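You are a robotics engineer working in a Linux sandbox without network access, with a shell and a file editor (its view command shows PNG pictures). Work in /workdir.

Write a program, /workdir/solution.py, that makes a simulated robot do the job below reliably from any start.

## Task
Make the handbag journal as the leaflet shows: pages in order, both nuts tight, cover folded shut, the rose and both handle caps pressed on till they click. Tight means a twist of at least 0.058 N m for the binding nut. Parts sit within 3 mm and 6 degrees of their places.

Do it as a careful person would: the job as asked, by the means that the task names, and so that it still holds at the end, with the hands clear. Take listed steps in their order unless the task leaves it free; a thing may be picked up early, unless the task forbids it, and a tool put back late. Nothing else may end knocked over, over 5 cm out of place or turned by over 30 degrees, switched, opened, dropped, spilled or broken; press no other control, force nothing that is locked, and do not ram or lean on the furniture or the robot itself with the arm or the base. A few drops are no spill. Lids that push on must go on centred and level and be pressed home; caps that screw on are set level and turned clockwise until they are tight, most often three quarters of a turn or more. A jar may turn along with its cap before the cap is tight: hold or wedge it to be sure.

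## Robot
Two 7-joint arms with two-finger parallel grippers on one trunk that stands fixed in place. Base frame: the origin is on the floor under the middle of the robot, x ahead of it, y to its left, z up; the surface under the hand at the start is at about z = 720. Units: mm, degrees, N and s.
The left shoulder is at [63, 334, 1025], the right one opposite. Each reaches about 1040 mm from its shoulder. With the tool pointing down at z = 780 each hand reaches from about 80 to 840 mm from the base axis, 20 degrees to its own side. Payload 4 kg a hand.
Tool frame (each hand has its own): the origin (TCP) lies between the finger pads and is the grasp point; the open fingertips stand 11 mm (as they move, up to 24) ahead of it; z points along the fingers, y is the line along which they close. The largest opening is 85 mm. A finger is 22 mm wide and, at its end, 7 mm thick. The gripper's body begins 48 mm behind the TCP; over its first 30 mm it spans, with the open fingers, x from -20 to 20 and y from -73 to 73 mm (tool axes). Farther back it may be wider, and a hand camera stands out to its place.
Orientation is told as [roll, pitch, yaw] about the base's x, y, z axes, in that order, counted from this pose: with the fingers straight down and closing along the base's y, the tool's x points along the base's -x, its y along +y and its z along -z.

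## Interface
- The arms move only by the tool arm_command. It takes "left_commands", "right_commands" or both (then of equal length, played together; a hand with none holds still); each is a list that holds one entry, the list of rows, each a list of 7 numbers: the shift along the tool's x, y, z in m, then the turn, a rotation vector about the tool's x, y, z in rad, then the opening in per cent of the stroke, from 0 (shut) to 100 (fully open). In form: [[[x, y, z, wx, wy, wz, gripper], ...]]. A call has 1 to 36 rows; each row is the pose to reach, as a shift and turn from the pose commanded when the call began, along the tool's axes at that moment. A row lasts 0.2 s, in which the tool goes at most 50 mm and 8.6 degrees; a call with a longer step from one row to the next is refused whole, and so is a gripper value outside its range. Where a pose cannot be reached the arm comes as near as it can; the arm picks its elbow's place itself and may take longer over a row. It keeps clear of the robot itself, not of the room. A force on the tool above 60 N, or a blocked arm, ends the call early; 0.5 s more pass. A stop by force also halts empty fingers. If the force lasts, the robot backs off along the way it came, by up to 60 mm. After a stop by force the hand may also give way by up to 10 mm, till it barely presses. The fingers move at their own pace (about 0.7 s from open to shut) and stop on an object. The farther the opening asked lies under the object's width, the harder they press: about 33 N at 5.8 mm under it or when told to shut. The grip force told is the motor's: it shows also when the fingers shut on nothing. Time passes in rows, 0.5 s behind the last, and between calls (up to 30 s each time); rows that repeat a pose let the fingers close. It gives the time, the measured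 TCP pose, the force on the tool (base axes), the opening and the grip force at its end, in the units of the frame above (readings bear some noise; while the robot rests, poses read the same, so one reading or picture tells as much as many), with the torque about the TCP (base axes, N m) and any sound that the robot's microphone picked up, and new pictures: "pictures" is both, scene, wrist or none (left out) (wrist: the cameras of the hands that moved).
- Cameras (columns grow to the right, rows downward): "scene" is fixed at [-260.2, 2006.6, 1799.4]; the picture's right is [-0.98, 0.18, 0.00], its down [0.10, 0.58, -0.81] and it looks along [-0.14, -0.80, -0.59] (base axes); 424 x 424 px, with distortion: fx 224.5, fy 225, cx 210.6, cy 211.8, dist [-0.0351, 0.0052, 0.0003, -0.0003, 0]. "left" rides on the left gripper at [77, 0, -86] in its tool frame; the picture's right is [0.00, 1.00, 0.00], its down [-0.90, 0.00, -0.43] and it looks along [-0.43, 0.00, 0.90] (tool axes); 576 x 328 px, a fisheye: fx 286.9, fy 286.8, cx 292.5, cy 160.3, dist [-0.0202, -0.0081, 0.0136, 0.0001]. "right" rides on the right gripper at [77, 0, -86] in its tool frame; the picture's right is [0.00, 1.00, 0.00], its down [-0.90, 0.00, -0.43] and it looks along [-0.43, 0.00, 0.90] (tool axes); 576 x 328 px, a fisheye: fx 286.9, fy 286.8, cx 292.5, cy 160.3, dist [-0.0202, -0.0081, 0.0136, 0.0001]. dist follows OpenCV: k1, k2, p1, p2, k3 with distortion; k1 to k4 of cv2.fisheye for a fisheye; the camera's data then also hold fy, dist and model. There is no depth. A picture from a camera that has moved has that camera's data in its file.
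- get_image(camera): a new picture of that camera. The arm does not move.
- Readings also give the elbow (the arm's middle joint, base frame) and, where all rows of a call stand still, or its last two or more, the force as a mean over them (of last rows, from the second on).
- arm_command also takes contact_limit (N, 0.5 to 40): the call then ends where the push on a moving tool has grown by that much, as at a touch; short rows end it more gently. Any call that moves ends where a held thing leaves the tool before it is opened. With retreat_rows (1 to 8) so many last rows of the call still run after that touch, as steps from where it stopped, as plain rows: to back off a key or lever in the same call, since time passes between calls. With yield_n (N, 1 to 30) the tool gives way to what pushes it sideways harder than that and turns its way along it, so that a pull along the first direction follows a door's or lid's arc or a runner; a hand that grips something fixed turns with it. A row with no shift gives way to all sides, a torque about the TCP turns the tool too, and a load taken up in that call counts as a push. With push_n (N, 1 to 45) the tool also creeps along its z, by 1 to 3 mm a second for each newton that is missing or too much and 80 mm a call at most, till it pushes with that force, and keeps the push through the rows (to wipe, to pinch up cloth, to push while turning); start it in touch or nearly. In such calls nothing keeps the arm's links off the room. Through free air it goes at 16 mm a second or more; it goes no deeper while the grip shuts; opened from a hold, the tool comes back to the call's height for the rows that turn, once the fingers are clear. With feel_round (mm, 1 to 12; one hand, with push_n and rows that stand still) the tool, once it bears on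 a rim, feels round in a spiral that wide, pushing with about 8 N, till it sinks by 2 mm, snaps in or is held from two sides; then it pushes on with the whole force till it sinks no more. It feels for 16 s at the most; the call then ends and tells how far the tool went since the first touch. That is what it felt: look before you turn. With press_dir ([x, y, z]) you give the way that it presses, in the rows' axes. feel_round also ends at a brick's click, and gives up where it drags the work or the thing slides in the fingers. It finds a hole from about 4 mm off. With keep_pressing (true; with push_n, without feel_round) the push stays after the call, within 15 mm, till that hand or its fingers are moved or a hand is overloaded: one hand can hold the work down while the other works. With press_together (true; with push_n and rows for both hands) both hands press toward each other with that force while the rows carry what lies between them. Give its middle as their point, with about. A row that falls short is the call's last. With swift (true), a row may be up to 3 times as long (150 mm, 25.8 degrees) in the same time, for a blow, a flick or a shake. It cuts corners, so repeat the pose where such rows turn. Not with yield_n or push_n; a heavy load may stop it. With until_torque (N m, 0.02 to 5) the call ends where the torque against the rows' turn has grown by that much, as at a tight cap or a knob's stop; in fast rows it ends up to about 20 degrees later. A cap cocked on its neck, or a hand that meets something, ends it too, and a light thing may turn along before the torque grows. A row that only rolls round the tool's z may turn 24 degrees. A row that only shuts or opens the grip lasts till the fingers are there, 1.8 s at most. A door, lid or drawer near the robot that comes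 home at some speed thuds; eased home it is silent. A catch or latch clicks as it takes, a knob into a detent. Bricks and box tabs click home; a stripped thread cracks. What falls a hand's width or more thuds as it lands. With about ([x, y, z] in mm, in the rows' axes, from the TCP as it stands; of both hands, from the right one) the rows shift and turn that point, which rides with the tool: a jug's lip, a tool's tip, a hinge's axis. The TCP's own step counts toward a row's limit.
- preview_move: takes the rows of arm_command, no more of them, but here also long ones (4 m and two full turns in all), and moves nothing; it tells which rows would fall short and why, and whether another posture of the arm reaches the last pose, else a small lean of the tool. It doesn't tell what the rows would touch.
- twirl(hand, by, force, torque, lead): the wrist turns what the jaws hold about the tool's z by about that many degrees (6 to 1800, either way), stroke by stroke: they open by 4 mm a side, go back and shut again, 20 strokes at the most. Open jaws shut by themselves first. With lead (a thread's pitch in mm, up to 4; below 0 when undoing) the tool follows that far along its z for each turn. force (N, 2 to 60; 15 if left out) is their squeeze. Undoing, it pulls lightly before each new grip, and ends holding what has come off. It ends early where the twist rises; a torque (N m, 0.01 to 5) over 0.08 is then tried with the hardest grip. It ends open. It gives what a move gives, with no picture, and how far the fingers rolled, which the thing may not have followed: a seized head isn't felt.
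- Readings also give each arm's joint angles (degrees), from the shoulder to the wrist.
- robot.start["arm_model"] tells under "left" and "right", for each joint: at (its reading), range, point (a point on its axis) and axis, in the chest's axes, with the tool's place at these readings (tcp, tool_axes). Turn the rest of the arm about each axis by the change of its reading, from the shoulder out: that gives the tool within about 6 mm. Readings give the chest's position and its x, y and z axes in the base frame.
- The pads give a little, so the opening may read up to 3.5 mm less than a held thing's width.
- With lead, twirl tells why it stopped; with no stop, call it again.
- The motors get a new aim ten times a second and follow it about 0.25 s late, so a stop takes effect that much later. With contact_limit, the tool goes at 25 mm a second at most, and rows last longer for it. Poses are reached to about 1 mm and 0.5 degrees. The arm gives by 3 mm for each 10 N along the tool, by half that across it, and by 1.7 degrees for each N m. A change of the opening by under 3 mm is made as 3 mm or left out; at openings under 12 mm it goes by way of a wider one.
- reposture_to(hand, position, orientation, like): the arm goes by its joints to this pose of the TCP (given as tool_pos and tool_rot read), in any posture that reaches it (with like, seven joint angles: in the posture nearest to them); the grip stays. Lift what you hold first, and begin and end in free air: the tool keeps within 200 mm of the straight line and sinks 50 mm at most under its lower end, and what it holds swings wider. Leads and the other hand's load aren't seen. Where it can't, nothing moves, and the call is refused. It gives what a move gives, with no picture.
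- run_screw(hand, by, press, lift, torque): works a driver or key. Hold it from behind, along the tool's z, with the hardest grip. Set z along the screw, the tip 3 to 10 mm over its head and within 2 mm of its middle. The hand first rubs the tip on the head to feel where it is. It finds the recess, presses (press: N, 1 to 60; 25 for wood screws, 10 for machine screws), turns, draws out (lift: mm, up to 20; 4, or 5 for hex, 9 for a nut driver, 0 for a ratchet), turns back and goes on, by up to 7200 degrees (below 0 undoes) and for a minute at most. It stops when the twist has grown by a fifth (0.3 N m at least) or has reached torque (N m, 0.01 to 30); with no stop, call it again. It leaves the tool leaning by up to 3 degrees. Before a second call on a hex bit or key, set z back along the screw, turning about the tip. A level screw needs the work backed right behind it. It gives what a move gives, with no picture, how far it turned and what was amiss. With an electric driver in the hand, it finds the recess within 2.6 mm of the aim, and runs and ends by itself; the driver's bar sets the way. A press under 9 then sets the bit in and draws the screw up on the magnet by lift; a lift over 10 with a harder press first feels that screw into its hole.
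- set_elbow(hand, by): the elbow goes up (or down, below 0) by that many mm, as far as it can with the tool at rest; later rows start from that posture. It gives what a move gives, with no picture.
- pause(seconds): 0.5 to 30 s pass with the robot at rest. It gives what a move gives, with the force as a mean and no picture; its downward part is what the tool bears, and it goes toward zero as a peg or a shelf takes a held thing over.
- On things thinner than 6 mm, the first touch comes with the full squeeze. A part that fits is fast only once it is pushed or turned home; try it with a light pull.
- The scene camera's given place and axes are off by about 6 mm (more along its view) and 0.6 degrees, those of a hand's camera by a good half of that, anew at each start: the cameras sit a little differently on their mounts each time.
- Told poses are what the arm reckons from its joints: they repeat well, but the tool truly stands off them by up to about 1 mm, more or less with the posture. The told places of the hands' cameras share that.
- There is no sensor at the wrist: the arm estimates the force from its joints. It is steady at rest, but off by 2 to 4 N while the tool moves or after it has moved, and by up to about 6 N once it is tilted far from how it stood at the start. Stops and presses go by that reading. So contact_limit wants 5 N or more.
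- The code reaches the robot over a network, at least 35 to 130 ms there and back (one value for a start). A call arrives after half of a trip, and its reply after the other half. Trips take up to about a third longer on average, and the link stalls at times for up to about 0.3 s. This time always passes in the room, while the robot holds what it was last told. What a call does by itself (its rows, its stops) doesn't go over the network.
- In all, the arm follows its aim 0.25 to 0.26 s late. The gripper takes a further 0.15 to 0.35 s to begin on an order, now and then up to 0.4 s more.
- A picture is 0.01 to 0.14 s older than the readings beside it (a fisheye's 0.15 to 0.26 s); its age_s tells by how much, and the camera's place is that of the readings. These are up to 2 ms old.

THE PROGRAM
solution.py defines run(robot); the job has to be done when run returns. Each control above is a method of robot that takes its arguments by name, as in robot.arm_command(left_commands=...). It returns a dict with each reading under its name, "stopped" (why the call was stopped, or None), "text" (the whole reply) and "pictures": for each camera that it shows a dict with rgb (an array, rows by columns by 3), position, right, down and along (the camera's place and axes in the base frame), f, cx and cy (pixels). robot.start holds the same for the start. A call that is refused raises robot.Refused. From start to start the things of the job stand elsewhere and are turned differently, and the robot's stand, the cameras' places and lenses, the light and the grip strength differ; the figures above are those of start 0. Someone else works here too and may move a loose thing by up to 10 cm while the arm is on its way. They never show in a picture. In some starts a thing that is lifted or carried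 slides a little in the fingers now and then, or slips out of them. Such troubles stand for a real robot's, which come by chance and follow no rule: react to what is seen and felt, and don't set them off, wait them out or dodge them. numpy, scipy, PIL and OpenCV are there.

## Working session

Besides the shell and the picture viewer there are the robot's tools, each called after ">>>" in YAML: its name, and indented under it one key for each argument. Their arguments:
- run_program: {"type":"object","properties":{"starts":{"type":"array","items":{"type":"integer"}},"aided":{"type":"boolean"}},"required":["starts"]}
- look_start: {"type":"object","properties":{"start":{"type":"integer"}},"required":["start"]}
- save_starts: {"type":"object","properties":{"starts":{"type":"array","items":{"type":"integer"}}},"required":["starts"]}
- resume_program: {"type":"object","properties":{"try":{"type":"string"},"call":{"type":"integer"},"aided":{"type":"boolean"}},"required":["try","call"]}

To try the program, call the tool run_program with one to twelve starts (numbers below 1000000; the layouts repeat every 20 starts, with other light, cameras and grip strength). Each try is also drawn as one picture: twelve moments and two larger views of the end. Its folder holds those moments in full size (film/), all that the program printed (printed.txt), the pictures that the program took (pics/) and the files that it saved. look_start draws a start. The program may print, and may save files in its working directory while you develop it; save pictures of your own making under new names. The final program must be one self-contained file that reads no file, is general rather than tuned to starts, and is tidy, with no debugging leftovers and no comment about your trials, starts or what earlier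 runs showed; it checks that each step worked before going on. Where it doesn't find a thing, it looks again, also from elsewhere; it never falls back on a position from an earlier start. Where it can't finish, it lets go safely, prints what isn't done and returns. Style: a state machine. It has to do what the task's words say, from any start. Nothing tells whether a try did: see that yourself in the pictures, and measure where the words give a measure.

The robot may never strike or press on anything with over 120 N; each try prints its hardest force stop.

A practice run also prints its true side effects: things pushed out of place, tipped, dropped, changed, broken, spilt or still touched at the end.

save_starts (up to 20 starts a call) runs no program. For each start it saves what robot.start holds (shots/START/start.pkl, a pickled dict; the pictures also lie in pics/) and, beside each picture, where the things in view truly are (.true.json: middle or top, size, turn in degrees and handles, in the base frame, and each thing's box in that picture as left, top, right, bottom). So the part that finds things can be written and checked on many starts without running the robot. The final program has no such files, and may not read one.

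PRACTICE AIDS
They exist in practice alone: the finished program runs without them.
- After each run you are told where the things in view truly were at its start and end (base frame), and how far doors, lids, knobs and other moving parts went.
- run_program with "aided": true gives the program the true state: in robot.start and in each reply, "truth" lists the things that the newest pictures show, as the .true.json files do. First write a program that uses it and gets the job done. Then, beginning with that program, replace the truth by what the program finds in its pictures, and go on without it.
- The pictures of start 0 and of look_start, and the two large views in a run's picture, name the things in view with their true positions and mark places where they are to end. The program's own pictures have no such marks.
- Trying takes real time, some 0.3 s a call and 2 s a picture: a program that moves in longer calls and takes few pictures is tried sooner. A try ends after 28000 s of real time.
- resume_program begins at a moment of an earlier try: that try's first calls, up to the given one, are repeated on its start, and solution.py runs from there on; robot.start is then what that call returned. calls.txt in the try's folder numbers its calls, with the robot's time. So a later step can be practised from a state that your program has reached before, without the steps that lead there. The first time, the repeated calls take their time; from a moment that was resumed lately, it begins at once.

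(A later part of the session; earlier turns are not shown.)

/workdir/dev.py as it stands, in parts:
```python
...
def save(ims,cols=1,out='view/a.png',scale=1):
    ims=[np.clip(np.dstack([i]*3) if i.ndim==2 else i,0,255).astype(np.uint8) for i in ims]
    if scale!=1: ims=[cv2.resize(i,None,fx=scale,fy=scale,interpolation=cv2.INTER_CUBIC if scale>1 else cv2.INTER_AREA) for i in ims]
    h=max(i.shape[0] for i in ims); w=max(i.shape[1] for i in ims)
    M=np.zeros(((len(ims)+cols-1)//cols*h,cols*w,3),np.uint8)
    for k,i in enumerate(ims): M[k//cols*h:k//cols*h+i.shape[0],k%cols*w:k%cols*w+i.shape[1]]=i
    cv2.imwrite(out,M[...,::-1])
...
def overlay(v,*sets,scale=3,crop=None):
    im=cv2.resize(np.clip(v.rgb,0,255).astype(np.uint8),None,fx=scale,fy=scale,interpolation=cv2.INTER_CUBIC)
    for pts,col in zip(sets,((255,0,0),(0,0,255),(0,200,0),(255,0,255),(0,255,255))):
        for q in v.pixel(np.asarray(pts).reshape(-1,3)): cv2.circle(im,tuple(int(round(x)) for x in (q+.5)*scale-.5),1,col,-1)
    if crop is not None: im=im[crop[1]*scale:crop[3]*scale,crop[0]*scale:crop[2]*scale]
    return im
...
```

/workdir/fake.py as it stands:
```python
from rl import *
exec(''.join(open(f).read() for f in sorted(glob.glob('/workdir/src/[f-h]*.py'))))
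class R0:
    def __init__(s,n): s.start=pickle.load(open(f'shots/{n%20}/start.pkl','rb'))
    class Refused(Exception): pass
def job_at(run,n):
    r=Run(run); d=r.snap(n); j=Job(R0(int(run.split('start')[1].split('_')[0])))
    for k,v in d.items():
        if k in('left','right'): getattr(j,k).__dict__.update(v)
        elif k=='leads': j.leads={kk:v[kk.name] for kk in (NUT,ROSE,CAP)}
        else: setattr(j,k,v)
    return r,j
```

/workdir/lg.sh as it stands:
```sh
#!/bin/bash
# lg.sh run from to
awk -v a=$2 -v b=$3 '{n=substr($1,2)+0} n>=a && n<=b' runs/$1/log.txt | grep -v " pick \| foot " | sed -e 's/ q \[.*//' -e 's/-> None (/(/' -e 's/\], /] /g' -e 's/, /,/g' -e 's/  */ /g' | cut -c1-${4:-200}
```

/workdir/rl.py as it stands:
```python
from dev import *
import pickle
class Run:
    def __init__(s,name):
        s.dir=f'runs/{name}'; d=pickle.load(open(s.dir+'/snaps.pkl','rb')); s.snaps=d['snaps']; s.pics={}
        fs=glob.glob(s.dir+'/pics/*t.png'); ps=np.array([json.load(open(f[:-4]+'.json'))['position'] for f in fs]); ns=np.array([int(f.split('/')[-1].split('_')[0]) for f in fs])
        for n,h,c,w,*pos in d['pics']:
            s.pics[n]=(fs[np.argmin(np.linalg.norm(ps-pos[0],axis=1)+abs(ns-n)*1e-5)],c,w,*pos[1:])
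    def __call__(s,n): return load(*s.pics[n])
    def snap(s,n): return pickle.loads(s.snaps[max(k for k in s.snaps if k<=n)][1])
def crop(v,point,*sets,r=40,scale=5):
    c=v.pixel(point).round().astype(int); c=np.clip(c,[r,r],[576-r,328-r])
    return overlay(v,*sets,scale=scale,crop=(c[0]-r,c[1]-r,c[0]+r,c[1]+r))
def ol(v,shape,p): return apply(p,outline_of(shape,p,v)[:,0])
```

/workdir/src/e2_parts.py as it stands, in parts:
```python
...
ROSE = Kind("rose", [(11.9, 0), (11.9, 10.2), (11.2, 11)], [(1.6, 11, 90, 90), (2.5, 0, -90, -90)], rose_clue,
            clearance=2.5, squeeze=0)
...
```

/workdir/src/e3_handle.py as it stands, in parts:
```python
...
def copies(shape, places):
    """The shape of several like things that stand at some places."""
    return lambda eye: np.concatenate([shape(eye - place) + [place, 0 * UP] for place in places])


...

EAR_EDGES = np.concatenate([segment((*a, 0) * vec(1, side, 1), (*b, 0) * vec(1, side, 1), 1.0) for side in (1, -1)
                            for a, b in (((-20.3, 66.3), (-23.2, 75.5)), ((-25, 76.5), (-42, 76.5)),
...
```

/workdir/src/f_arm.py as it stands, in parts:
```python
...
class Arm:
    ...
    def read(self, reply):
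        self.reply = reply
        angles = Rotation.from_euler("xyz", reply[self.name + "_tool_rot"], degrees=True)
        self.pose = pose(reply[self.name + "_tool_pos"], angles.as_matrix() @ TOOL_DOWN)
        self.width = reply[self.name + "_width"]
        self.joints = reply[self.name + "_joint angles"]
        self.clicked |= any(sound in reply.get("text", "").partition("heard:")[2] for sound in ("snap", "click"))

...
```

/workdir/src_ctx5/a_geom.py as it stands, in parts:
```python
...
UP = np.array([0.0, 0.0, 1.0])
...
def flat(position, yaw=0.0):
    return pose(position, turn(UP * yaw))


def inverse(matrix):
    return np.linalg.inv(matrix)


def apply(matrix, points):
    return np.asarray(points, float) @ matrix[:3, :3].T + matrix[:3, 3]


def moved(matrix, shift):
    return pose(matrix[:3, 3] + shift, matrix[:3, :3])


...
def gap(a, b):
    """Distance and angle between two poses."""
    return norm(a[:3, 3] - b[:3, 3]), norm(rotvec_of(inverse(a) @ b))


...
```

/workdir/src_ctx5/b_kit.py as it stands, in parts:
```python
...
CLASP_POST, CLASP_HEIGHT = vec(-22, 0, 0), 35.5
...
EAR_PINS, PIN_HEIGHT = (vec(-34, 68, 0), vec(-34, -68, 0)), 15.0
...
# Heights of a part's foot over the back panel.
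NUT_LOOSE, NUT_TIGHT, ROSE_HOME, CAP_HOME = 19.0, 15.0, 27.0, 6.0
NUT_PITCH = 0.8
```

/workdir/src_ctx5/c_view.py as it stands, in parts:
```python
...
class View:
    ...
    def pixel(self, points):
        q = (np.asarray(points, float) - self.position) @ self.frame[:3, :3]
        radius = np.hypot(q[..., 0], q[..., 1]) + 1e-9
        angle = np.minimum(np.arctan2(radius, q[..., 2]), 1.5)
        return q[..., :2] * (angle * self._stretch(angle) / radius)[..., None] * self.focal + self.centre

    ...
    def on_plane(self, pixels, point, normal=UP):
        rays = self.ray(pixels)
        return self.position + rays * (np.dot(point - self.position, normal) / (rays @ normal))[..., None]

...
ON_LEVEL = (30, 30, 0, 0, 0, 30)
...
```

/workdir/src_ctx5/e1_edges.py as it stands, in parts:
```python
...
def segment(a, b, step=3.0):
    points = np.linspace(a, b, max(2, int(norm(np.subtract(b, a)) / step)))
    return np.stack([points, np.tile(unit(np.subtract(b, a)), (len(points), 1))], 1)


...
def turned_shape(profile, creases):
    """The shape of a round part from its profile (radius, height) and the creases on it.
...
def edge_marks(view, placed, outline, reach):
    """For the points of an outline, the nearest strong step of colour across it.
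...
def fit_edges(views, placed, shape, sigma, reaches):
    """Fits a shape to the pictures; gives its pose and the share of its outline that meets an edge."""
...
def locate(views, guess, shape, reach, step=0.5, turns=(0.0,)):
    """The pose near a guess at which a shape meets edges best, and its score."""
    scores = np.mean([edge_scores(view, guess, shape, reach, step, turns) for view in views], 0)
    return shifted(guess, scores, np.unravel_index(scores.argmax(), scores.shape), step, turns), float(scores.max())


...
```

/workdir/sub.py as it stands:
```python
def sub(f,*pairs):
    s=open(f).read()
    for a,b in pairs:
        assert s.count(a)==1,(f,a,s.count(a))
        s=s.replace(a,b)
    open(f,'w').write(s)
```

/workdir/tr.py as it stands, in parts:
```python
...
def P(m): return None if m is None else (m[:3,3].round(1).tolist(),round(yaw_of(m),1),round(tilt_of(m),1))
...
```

View /workdir/view/a.png

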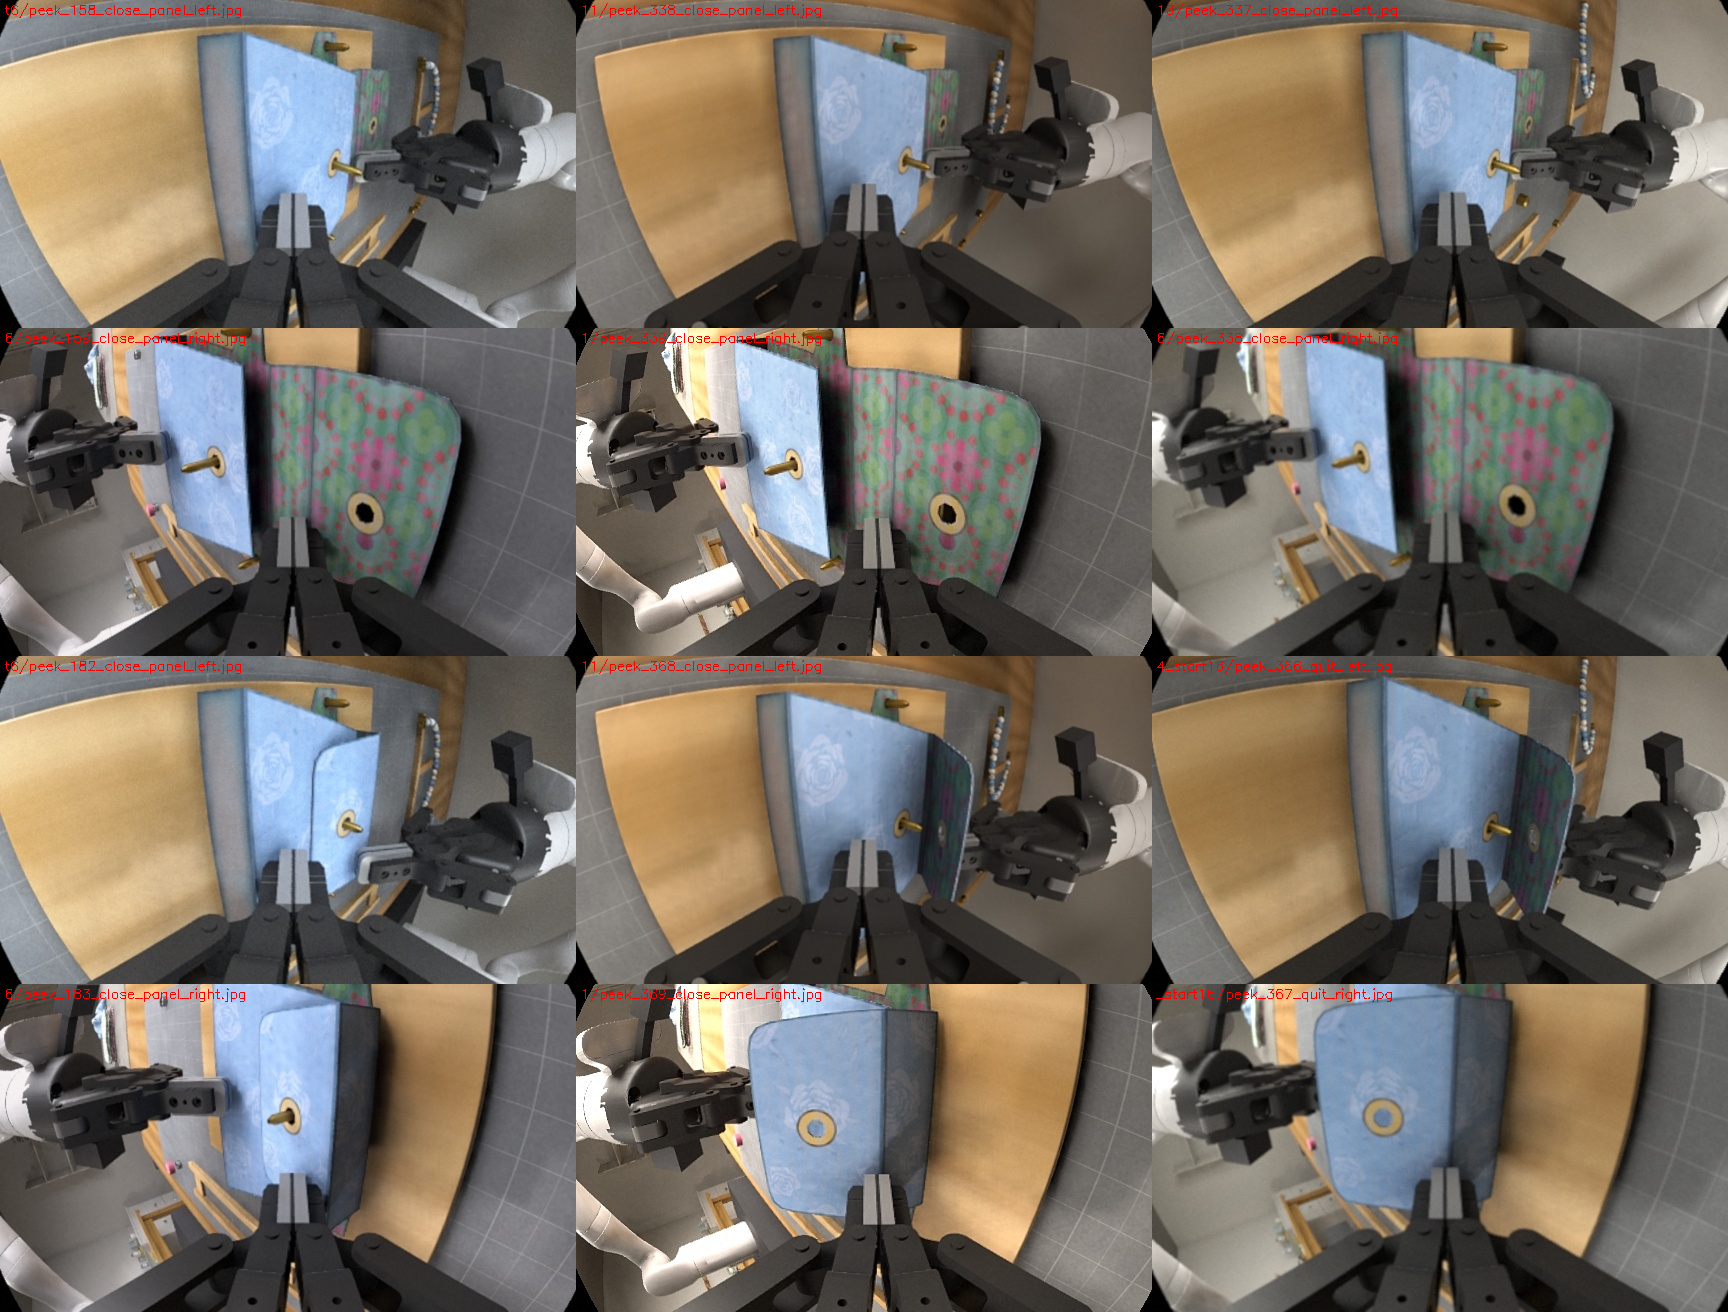

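```bash
cd /workdir && cat > t.py <<'EOF'
from dev import *
ims=[]
for s in (6,7,0,11,16,18):
    fs=sorted(glob.glob(f'runs/024_start{s}/peek*_left.jpg')); k=[i for i,f in enumerate(fs) if 'close' in f][0]
    for f in fs[k:k+6]:
        im=cv2.imread(f)[20:290,180:480,::-1].copy(); cv2.putText(im,f[9:].split('_l')[0],(2,12),0,.4,(255,0,0)); ims.append(im)
save(ims,6)
EOF
python3 t.py; for s in 6 7 0 11 16 18 13; do awk '/FOLD_FLAP/{f=1} f' runs/024_start$s/log.txt | grep "lead_panel\|close_panel" | head -5| sed -e "s/'q', \[[^]]*\]//g" | awk -F"'F'," '{print $2 $3}' | sed -e 's/, ) ((.*, .w.,/ |/' -e 's/, )//' | tr '\n' ' '; echo; done
```

```text
 [1.0, 0.7, 4.9] | 56.7,  [0.6, -0.3, 3.5]  [1.0, 0.7, 4.9] | 37.5,  [-0.4, -0.8, 3.2]  [1.0, 0.7, 4.9] | 18.3,  [-0.2, -0.6, 4.1]  [1.0, 0.7, 4.9] | 0.0,  [0.5, -2.5, 2.3]  [1.0, 0.7, 4.9] | 0.0,  [0.3, -1.1, 6.0] 
 [-1.4, 1.3, 5.1] | 56.0,  [-0.7, 0.3, 2.8]  [-1.4, 1.3, 5.1] | 37.6,  [-1.0, 0.6, 3.6]  [-1.4, 1.3, 5.1] | 18.9,  [-0.6, 1.1, 3.5]  [-1.4, 1.3, 5.1] | 0.0,  [-1.4, 0.2, 3.1]  [-1.4, 1.3, 5.1] | 0.0,  [-0.7, -0.7, 6.8] 
 [-0.1, -0.4, 5.3] | 55.8,  [0.7, 0.7, 2.0]  [-0.1, -0.4, 5.3] | 38.1,  [2.1, -0.3, -0.9]  [-0.1, -0.4, 5.3] | 18.7,  [1.5, 1.5, 0.5]  [-0.1, -0.4, 5.3] | 0.0,  [1.2, 0.8, 0.3]  [-0.1, -0.4, 5.3] | 0.0,  [1.9, 0.5, 4.3] 
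 [-1.0, -0.8, 5.0] | 56.0,  [1.1, -1.7, 0.0]  [-1.0, -0.8, 5.0] | 37.1,  [0.7, -1.0, -0.5]  [-1.0, -0.8, 5.0] | 19.2,  [1.4, -2.2, -2.1]  [-1.0, -0.8, 5.0] | 0.0,  [0.6, -0.8, -1.5]  [-1.0, -0.8, 5.0] | 0.0,  [0.7, -3.1, 3.2] 
 [-0.2, 2.0, 4.1] | 56.3,  [-0.1, -2.8, 1.4]  [-0.2, 2.0, 4.1] | 37.2,  [-0.3, -2.0, 1.7]  [-0.2, 2.0, 4.1] | 18.5,  [-1.3, -1.5, 1.9]  [-0.2, 2.0, 4.1] | 0.0,  [-0.6, -1.5, 2.8] 
 [-2.3, -1.6, 5.4] | 56.1,  [-1.7, 1.3, -2.0]  [-2.3, -1.6, 5.4] | 37.6,  [-2.0, 0.9, -3.0]  [-2.3, -1.6, 5.4] | 18.9,  [-1.1, 0.8, -3.7]  [-2.3, -1.6, 5.4] | 0.0,  [-0.7, 0.8, -2.7]  [-2.3, -1.6, 5.4] | 0.0,  [-1.2, -0.8, 0.3] 
 [0.5, -1.8, 6.8] | 56.0,  [0.1, -0.2, 2.4]  [0.5, -1.8, 6.8] | 36.8,  [-0.5, -1.0, 3.3]  [0.5, -1.8, 6.8] | 18.9,  [0.3, 0.4, 2.5]  [0.5, -1.8, 6.8] | 0.0,  [-0.4, 0.4, 2.0]  [0.5, -1.8, 6.8] | 0.0,  [1.4, -1.6, 4.2] 
```

View /workdir/view/a.png

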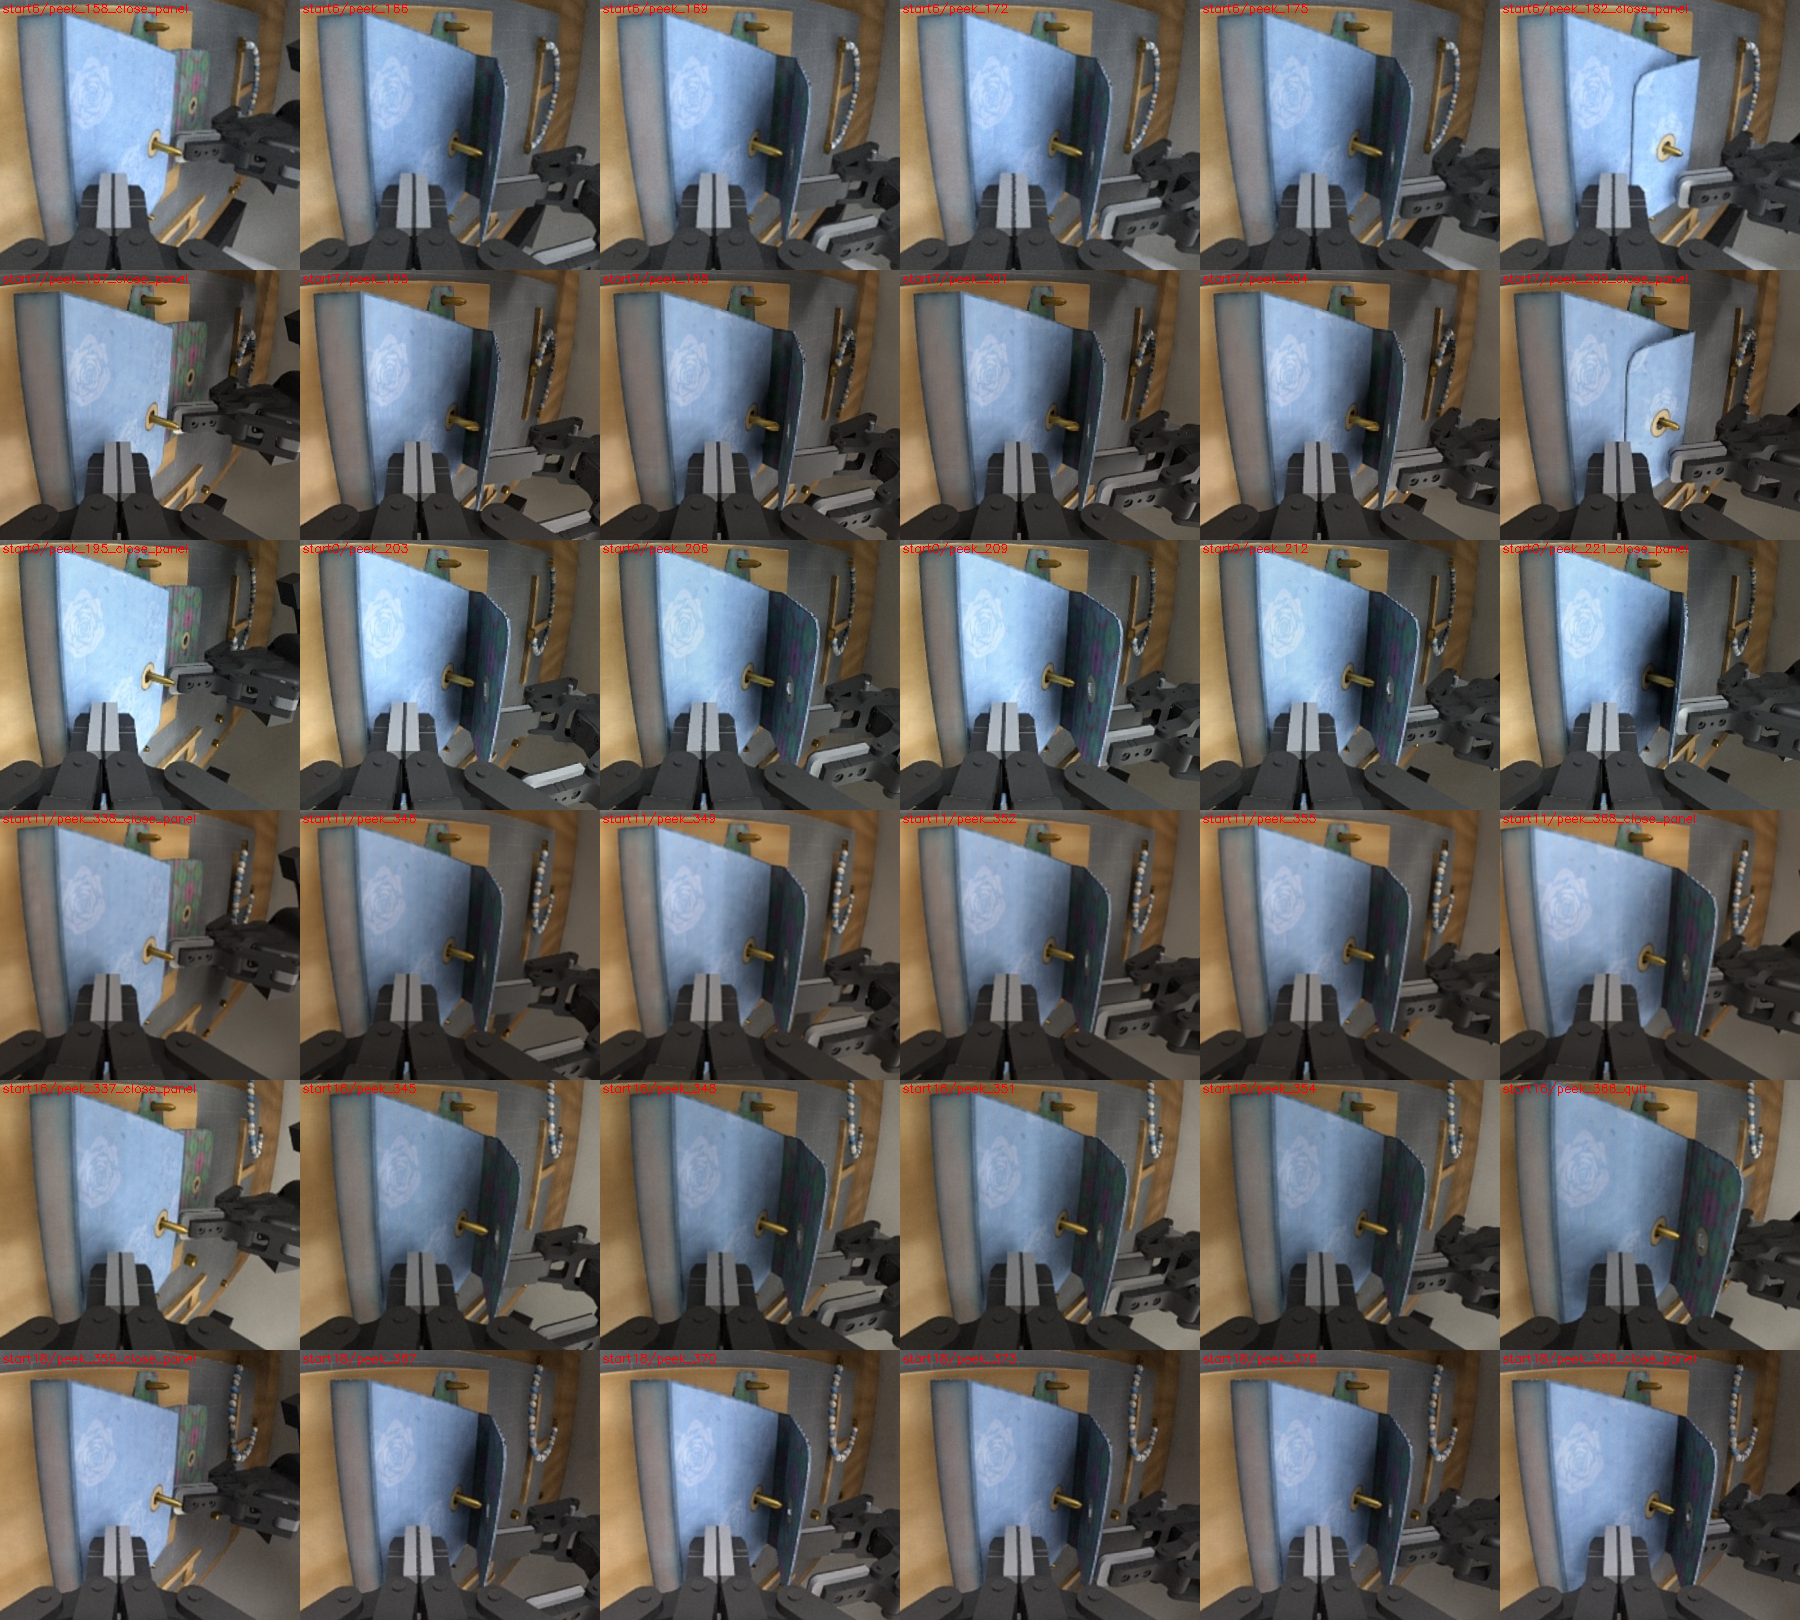

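```bash
cd /workdir
./lg.sh 024_start6 228 312 170 | grep -v "leads\|locate\|fit_part\|fit_edges\|grip" | head -32; cat > t.py <<'EOF'
from fake import *
ims=[]
for run,n,p in (('024_start6',200,((512.9,49.6,734.8),90.2)),('024_start6',213,((513.7,48.4,734.7),89.9)),('024_start6',228,((514.0,47.7,734.7),90.0)),('024_start7',248,((502.2, -74.5, 734.8), 91.0)),('024_start7',263,((503.1, -79.6, 734.8), 86.7))):
    v=Run(run)(n); ims.append(overlay(v,ol(v,bag_shape,flat(*p)),scale=1))
r=Run('024_start6'); ns=[n for n in r.pics if 236<n<250]; print(ns); ims.append(r(ns[-1]).rgb)
save(ims,3)
EOF
python3 t.py
```

```text
[228 395s] fit_bag V228 ([513.7,48.4,734.7] 89.9,0.0) -> ([514.0,47.7,734.7] 90.0,0.0)
[228 395s] fit_handle ['V228'] ([514.0,13.7,737.7] 90.0,0.0) -> ([514.1,13.3,740.3] 90.1,2.1)
[228 395s] == PRESS_CAPS real 885
[239 418s] right touch ([294.9,-291.8,767.5] -0.0,168.0) ([294.9,-291.8,753.5] -0.0,168.0) -> False ([294.6,-291.8,753.5] -0.1,167.8) w 29.1 F [0.9,0.5,1.2]
[242 427s] fit_held V242 cap ([581.5,13.3,784.8] -15.0,0.5) -> ([581.5,13.1,784.8] -15.0,0.5)
[242 427s] fit_bag V242 ([514.0,47.7,734.7] 90.0,0.0) -> ([504.3,39.3,734.7] 88.5,0.0)
[244 430s] right touch ([570.5,3.8,779.5] 163.4,167.8) ([570.5,3.8,768.0] 163.4,167.8) -> True ([571.5,5.4,787.2] 163.5,167.9) w 12.7 F [-1.7,-1.0,0.7]
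[244 430s] XX Trouble the cap did not go on its post
[248 439s] right touch ([294.6,-291.7,753.6] -0.1,167.8) -> False ([294.0,-291.6,753.4] -0.1,167.6) w 12.7 F [0.4,0.3,1.2]
[250 441s] == PRESS_CAPS real 931
[261 461s] right touch ([294.2,-291.6,766.9] -0.0,168.0) ([294.2,-291.6,752.9] -0.0,168.0) -> False ([294.6,-291.6,752.7] -0.1,168.1) w 29.1 F [0.9,0.3,0.7]
[264 470s] fit_held V264 cap ([572.4,3.1,785.0] -16.8,0.0) -> ([572.9,3.0,785.0] -16.8,0.0)
[264 470s] fit_bag V264 ([504.3,39.3,734.7] 88.5,0.0) -> ([498.5,27.5,734.7] 93.8,0.0)
[266 474s] right touch ([566.8,-1.6,779.2] 168.7,168.1) ([566.8,-1.6,767.7] 168.7,168.1) -> True ([567.1,-1.4,770.4] 168.6,168.2) w 12.7 F [-0.6,-1.7,1.2]
[267 477s] right push 12 ([567.7,-0.7,770.1] 168.5,167.9) w 12.7 F [-4.0,-3.4,12.6]
[268 480s] right push 19 ([568.2,-0.3,769.9] 168.8,167.4) w 12.7 F [-3.2,-4.6,18.3]
[269 482s] right push 25 ([568.7,0.3,769.0] 168.8,167.3) w 12.7 F [-5.0,-5.8,24.6]
[270 484s] right push 3 ([568.4,-0.3,769.1] 168.9,167.7) w 12.7 F [1.7,-1.1,4.1]
[277 492s] right touch ([575.2,2.4,784.8] 163.5,180.0) ([575.2,2.4,770.8] 163.5,180.0) -> False ([575.1,2.8,771.0] 163.5,179.8) w 0.0 F [0.5,0.7,0.3]
[278 493s] XX Trouble the cap did not click
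[280 496s] == PRESS_CAPS real 1045
[293 526s] right touch ([264.3,-362.4,761.9] 15.0,168.0) ([264.3,-362.4,747.9] 15.0,168.0) -> False ([264.1,-361.7,747.4] 14.9,167.9) w 28.8 F [1.4,0.3,1.5]
[296 534s] fit_held V296 cap ([568.2,-0.8,783.5] -11.2,0.4) -> ([568.0,-1.4,783.5] -11.2,0.4)
[296 534s] fit_bag V296 ([498.5,27.5,734.7] 93.8,0.0) -> ([495.0,30.1,734.7] 97.6,0.0)
[298 538s] right touch ([565.9,5.4,778.8] 172.5,167.9) ([565.9,5.4,767.3] 172.5,167.9) -> True ([566.3,5.4,773.4] 172.9,168.1) w 12.7 F [-0.4,-0.5,1.7]
[299 540s] right push 12 ([566.5,5.9,773.3] 172.8,168.0) w 12.7 F [-4.2,-3.4,12.5]
[300 543s] right push 19 ([566.8,6.4,773.1] 172.8,167.7) w 12.7 F [-5.3,-4.9,20.1]
[301 546s] right push 25 ([567.3,6.8,773.0] 172.8,167.6) w 12.7 F [-6.4,-5.3,25.7]
[302 547s] right push 3 ([566.8,5.0,773.3] 172.8,168.0) w 12.7 F [1.2,-1.3,2.2]
[309 556s] right touch ([572.6,-2.6,784.8] 168.8,180.0) ([572.6,-2.6,770.8] 168.8,180.0) -> False ([573.4,-2.6,770.7] 169.0,179.7) w 0.0 F [-0.1,0.2,1.1]
[310 557s] XX Trouble the cap did not click
[311 557s] ! get_image taken
[237, 242]
```

View /workdir/view/a.png

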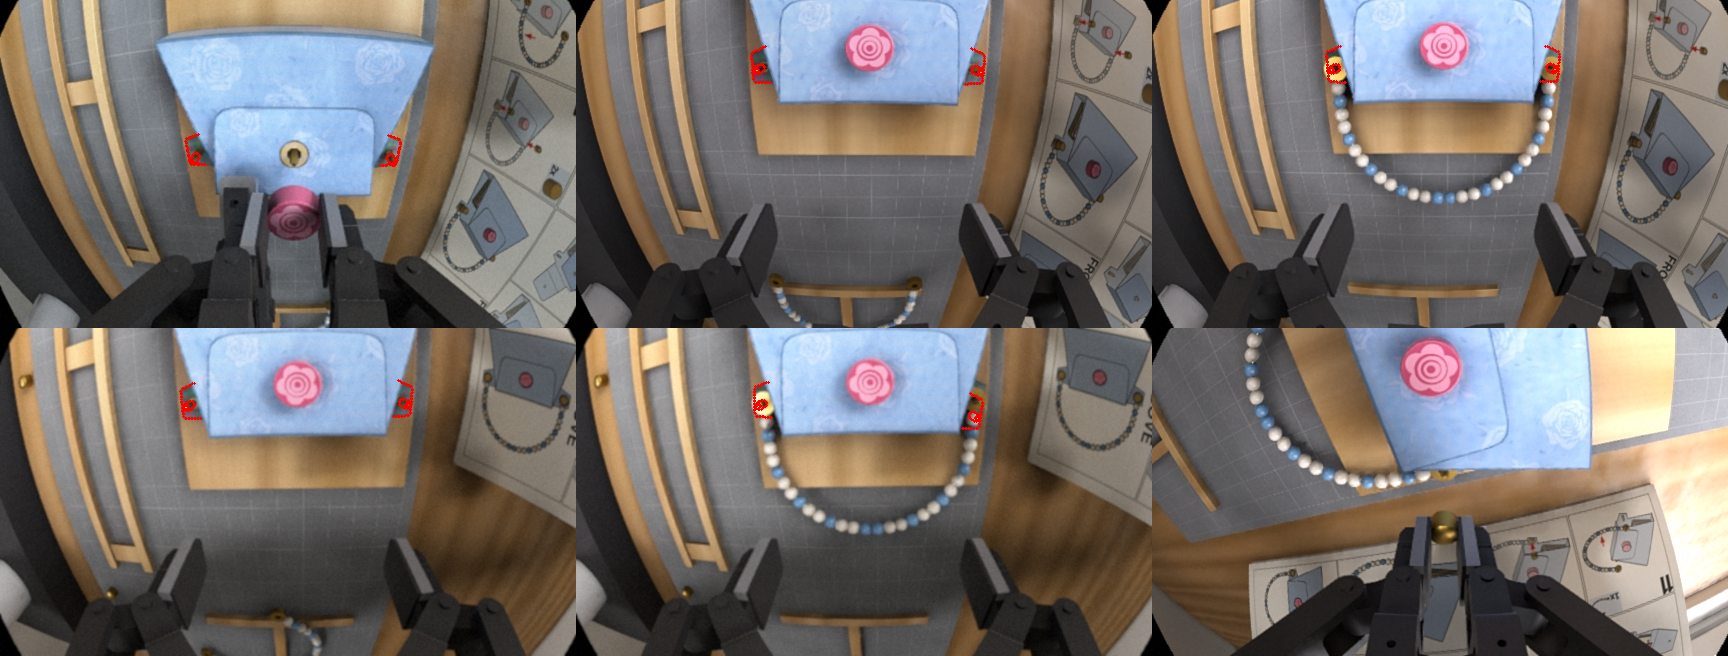

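```bash
cd /workdir && cat > t.py <<'EOF'
from sub import sub
s=open('src/e3_handle.py').read()
s=s[:s.index('EAR_EDGES = ')]+'''def mirrored(edges, z, step):
    """An outline of level edges and their mirror images on the other side of the cover."""
    return np.concatenate([segment((a[0], side * a[1], z), (b[0], side * b[1], z), step)
                           for a, b in edges for side in (1, -1)])


PANEL_EDGES = np.concatenate([mirrored((((50.2, 2), (50.2, 74)), ((47, 75.9), (-44, 51.7))), 25.8, 3.0),
                              mirrored((((-52.2, 2), (-52.2, 48)), ((6.6, 2), (6.6, 36))), 27.8, 3.0)])
EAR_EDGES = mirrored((((-20.3, 66.3), (-23.2, 75.5)), ((-25, 76.5), (-42, 76.5)), ((-43.6, 75.5), (-44.7, 64.3))), 0, 1.0)
PIN_SHAPE = turned_shape([(2.5, 6), (2.5, PIN_HEIGHT - 2.5), (1.4, PIN_HEIGHT)], [(1.4, PIN_HEIGHT, 90, 90)])
ROSE_SHAPE = copies(ROSE.shape, [CLASP_POST + UP * ROSE_HOME])


def ear_shape(eye):
    return np.concatenate([EAR_EDGES, copies(PIN_SHAPE, EAR_PINS)(eye)[::2]])


def fit_bag(view, bag, anchor, reach):
    """The folded bag's pose near a guess, or None.

    The panels give its direction. As they have some play, its place comes from an anchor: a shape on the back panel.
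    """
    bag, _ = locate([view], bag, lambda eye: PANEL_EDGES, reach, reach / 24, np.linspace(-1, 1, 41) * min(reach / 2, 30))
    bag, met = fit_edges([view], bag, lambda eye: PANEL_EDGES, ON_LEVEL, (3, 1.5, 1.0))
    bag, _ = locate([view], bag, anchor, 2, 0.25)
    bag, anchored = fit_edges([view], bag, anchor, (3, 3, 0, 0, 0, 0), (0.7,))
    return bag if min(met, anchored) > 0.5 else None
'''
open('src/e3_handle.py','w').write(s)
sub('src/b_kit.py',('19.0, 15.0, 27.0, 6.0','19.0, 15.0, 28.3, 6.0'))
EOF
python3 t.py; cat > t.py <<'EOF'
from fake import *
ims=[]
T6=((513.2,48.7,734.8),90.1); T7=((501.2,-74,734.8),91.1)
for run,n,p,an in (('024_start6',200,T6,ear_shape),('024_start6',213,T6,ear_shape),('024_start6',213,T6,ROSE_SHAPE),('024_start6',228,T6,ROSE_SHAPE),('024_start6',242,T6,ROSE_SHAPE),('024_start6',264,T6,ROSE_SHAPE),('024_start6',296,T6,ROSE_SHAPE),('024_start7',227,T7,ear_shape),('024_start7',248,T7,ear_shape),('024_start7',248,T7,ROSE_SHAPE),('024_start7',263,T7,ROSE_SHAPE),('024_start7',279,T7,ROSE_SHAPE),('024_start7',295,T7,ROSE_SHAPE)):
    v=Run(run)(n); g=flat(*p); t=time.time()
    b,_=locate([v],g,lambda eye: PANEL_EDGES,12,.5,np.linspace(-6,6,41)); b,met=fit_edges([v],b,lambda eye: PANEL_EDGES,ON_LEVEL,(3,1.5,1))
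    c=fit_bag(v,g,an,12); w=fit_bag(v,moved(g,(40,-60,0))@flat((0,0,0),12),an,100)
    a=c if c is not None else b
    seen,valid,px,ac=edge_marks(v,a,PANEL_EDGES,2.0)
    res=(apply(inverse(a),v.on_plane(px,apply(a,(0,0,26.5))))-apply(inverse(a),v.on_plane(v.pixel(apply(a,PANEL_EDGES[:,0])),apply(a,(0,0,26.5)))))
    U,V=PANEL_EDGES[:,0,0],PANEL_EDGES[:,0,1]; side=abs(PANEL_EDGES[:,1,0])>.5
    gs=[(U>50)&~side,(U<-52),(abs(U-6.6)<.01)&~side,side&(V>0),side&(V<0)]
    print(n,'panel',P(b),round(met,2),'final',P(c),'wide',w is not None and gap(w,a)[0]<.5,[round(float(np.median(res[g&valid,int(k>2)])),1) if (g&valid).sum()>3 else None for k,g in enumerate(gs)],round(time.time()-t,1))
    if n in (200,228,242,227,263,296): ims.append(overlay(v,apply(a,PANEL_EDGES[:,0]),ol(v,an,a),scale=2)[:500,250:950])
save(ims,3,scale=0.85)
EOF
python3 t.py
```

```text
200 panel ([516.87, 50.8, 734.8], 92.8, 0.0) 0.58 final ([514.76, 50.95, 734.8], 92.8, 0.0) wide False [-0.2, -0.5, 0.1, -1.8, -0.5] 0.8
213 panel ([513.51, 49.06, 734.8], 89.9, 0.0) 0.89 final ([513.71, 48.23, 734.8], 89.9, 0.0) wide True [None, 0.8, None, 0.2, 0.3] 0.8
213 panel ([513.51, 49.06, 734.8], 89.9, 0.0) 0.89 final ([513.77, 48.53, 734.8], 89.9, 0.0) wide True [None, 0.6, None, 0.5, 0.3] 0.4
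228 panel ([513.86, 48.29, 734.8], 90.12, 0.0) 0.84 final ([513.95, 47.86, 734.8], 90.12, 0.0) wide True [None, 0.5, None, 0.4, 0.0] 0.3
242 panel ([513.03, 46.92, 734.8], 90.18, 0.0) 0.92 final ([513.74, 47.85, 734.8], 90.18, 0.0) wide True [0.1, 0.7, -1.2, None, 0.4] 0.4
264 panel ([510.19, 46.86, 734.8], 88.68, 0.0) 0.93 final ([510.65, 47.68, 734.8], 88.68, 0.0) wide True [0.2, 0.8, -0.9, None, 0.2] 0.4
296 panel ([506.4, 50.77, 734.8], 90.56, 0.0) 0.88 final ([506.39, 50.35, 734.8], 90.56, 0.0) wide True [0.0, 0.3, 0.3, None, 0.1] 0.3
227 panel ([502.24, -71.54, 734.8], 91.78, 0.0) 0.55 final ([500.36, -72.43, 734.8], 91.78, 0.0) wide False [0.0, -0.4, 1.5, -0.6, 0.4] 0.7
248 panel ([502.04, -72.7, 734.8], 90.11, 0.0) 0.7 final ([502.85, -74.68, 734.8], 90.11, 0.0) wide False [None, 1.8, None, 0.9, 0.6] 0.7
248 panel ([502.04, -72.7, 734.8], 90.11, 0.0) 0.7 final ([502.5, -74.1, 734.8], 90.11, 0.0) wide True [None, 1.3, None, 0.6, 0.2] 0.3
263 panel ([501.47, -72.54, 734.8], 90.32, 0.0) 0.61 final ([502.09, -74.01, 734.8], 90.32, 0.0) wide True [None, 1.3, None, 0.9, -0.2] 0.3
279 panel ([501.44, -72.9, 734.8], 91.08, 0.0) 0.67 final ([501.2, -74.76, 734.8], 91.08, 0.0) wide True [None, 1.8, None, 0.5, -0.3] 0.3
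295 panel ([501.05, -73.08, 734.8], 90.99, 0.0) 0.61 final ([501.66, -74.85, 734.8], 90.99, 0.0) wide True [None, 0.9, None, 0.7, -0.4] 0.3
```

View /workdir/view/a.png

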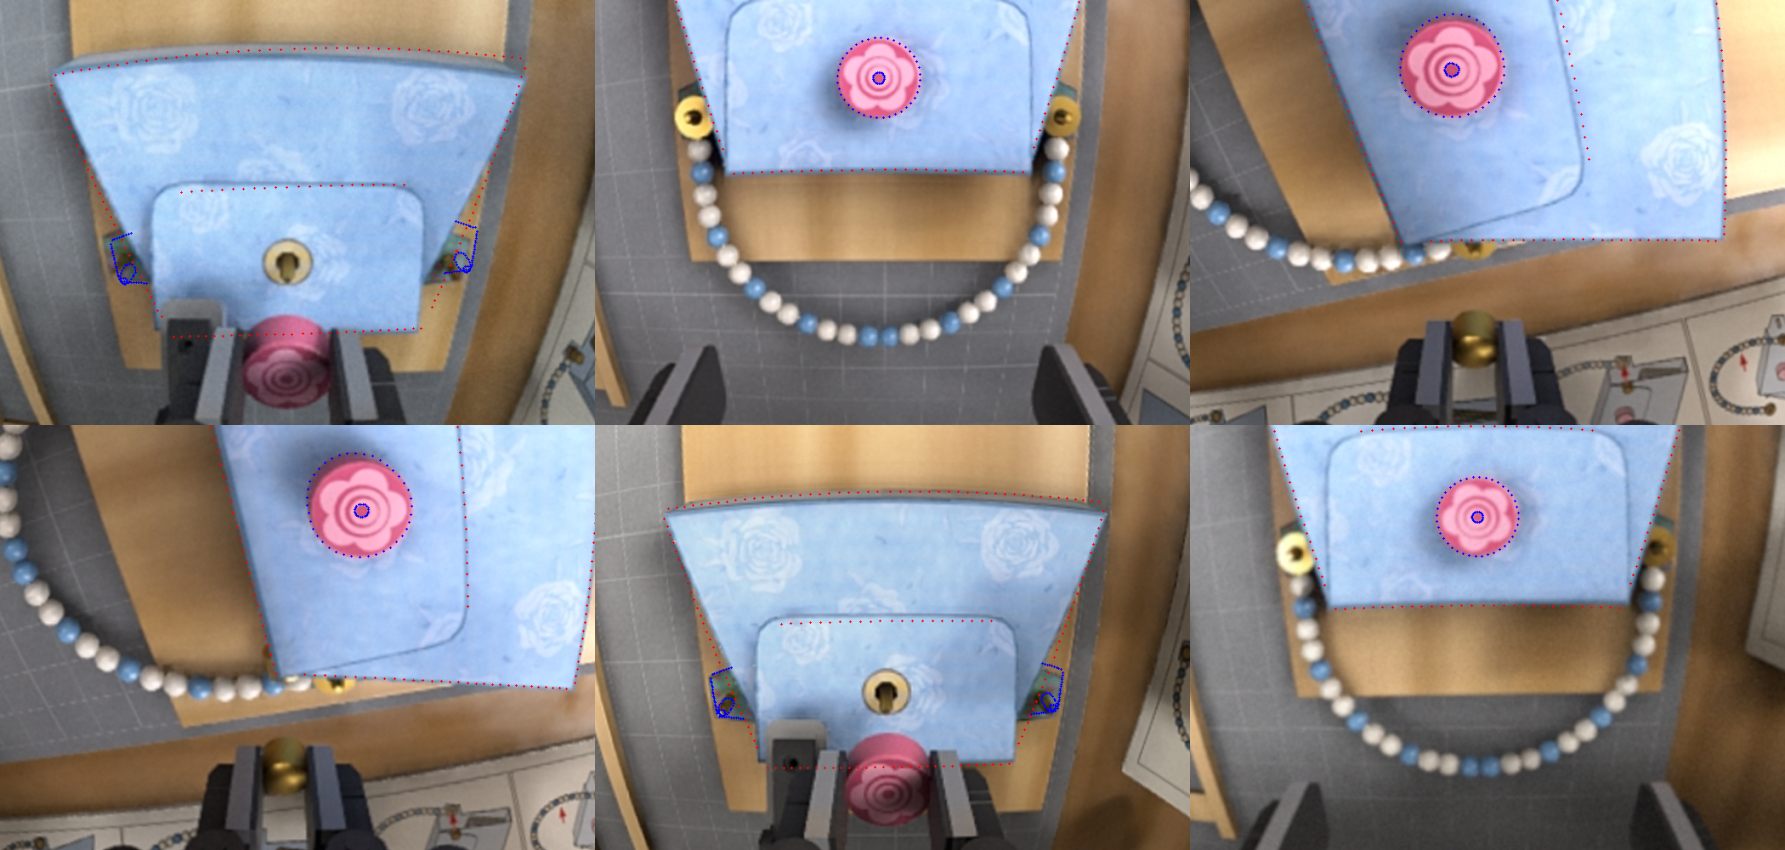

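```bash
cd /workdir && cat > t2.py <<'EOF'
from sub import sub
sub('src/e3_handle.py',
('''PANEL_EDGES = np.concatenate([mirrored((((50.2, 2), (50.2, 74)), ((47, 75.9), (-44, 51.7))), 25.8, 3.0),
                              mirrored((((-52.2, 2), (-52.2, 48)), ((6.6, 2), (6.6, 36))), 27.8, 3.0)])
''','''PANEL_EDGES = np.concatenate([mirrored([((47, 75.9), (-40, 52.8))], 25.8, 3.0),
                              mirrored((((-51.7, 1), (-51.7, 48)), ((-49, 49.9), (-3, 47.2)), ((6.4, 2), (6.4, 36))),
                                       27.8, 2.0)])
'''),('(3, 3, 0, 0, 0, 0), (0.7,)','(3, 3, 0, 0, 0, 1), (0.7,)'))
EOF
python3 t2.py; sed -i 's/gs=\[.*/gs=[(U<-51),(abs(U-6.4)<.01)\&~side,side\&(V>0)\&(Z>27),side\&(V<0)\&(Z>27),side\&(V>0)\&(Z<27),side\&(V<0)\&(Z<27)]/; s/U,V=PANEL_EDGES\[:,0,0\],PANEL_EDGES\[:,0,1\]/U,V,Z=PANEL_EDGES[:,0].T/; s/int(k>2)/int(k>1)/' t.py; python3 t.py
```

```text
200 panel ([513.4, 51.71, 734.8], 89.97, 0.0) 0.67 final ([512.92, 49.59, 734.8], 90.13, 0.0) wide False [-1.0, 2.0, -0.8, 0.6, -0.8, 0.5] 0.7
213 panel ([513.53, 48.59, 734.8], 89.97, 0.0) 0.88 final ([513.78, 48.23, 734.8], 89.82, 0.0) wide True [0.4, None, -0.5, 0.4, 0.3, 0.4] 0.7
213 panel ([513.53, 48.59, 734.8], 89.97, 0.0) 0.88 final ([513.73, 48.54, 734.8], 90.01, 0.0) wide True [0.1, None, -0.5, 0.4, 0.2, 0.2] 0.3
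228 panel ([513.96, 47.81, 734.8], 90.17, 0.0) 0.93 final ([513.97, 47.86, 734.8], 90.14, 0.0) wide True [-0.0, None, -0.4, 0.2, 0.5, 0.1] 0.3
242 panel ([513.15, 47.02, 734.8], 90.49, 0.0) 0.69 final ([513.65, 47.86, 734.8], 90.46, 0.0) wide False [0.1, -1.0, None, 0.5, None, 0.3] 0.4
264 panel ([510.36, 47.77, 734.8], 88.7, 0.0) 0.76 final ([510.74, 47.71, 734.8], 88.6, 0.0) wide False [0.3, -0.6, None, 0.4, None, 0.3] 0.4
296 panel ([506.33, 51.58, 734.8], 90.15, 0.0) 0.77 final ([506.52, 50.34, 734.8], 90.2, 0.0) wide False [-0.0, -0.4, None, 0.1, None, 0.4] 0.4
227 panel ([500.45, -70.77, 734.8], 91.04, 0.0) 0.69 final ([499.36, -73.18, 734.8], 91.1, 0.0) wide False [-0.2, 0.7, -1.3, -0.2, -0.6, 0.6] 0.7
248 panel ([502.32, -73.27, 734.8], 90.45, 0.0) 0.67 final ([502.27, -74.72, 734.8], 90.75, 0.0) wide True [1.0, -0.4, -0.4, 0.4, 0.4, 0.1] 0.8
248 panel ([502.32, -73.27, 734.8], 90.45, 0.0) 0.67 final ([502.36, -74.09, 734.8], 90.46, 0.0) wide True [0.8, None, -0.5, 0.4, 0.5, 0.1] 0.4
263 panel ([501.88, -72.74, 734.8], 91.03, 0.0) 0.8 final ([501.8, -74.01, 734.8], 91.05, 0.0) wide True [1.3, None, -0.4, 0.2, 0.3, -0.2] 0.3
279 panel ([501.26, -73.4, 734.8], 90.99, 0.0) 0.79 final ([501.24, -74.76, 734.8], 90.96, 0.0) wide True [1.4, None, -0.4, 0.4, 0.4, -0.1] 0.4
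295 panel ([501.67, -73.52, 734.8], 91.15, 0.0) 0.82 final ([501.58, -74.9, 734.8], 91.09, 0.0) wide True [1.2, None, -0.4, 0.2, 0.6, -0.5] 0.4
```

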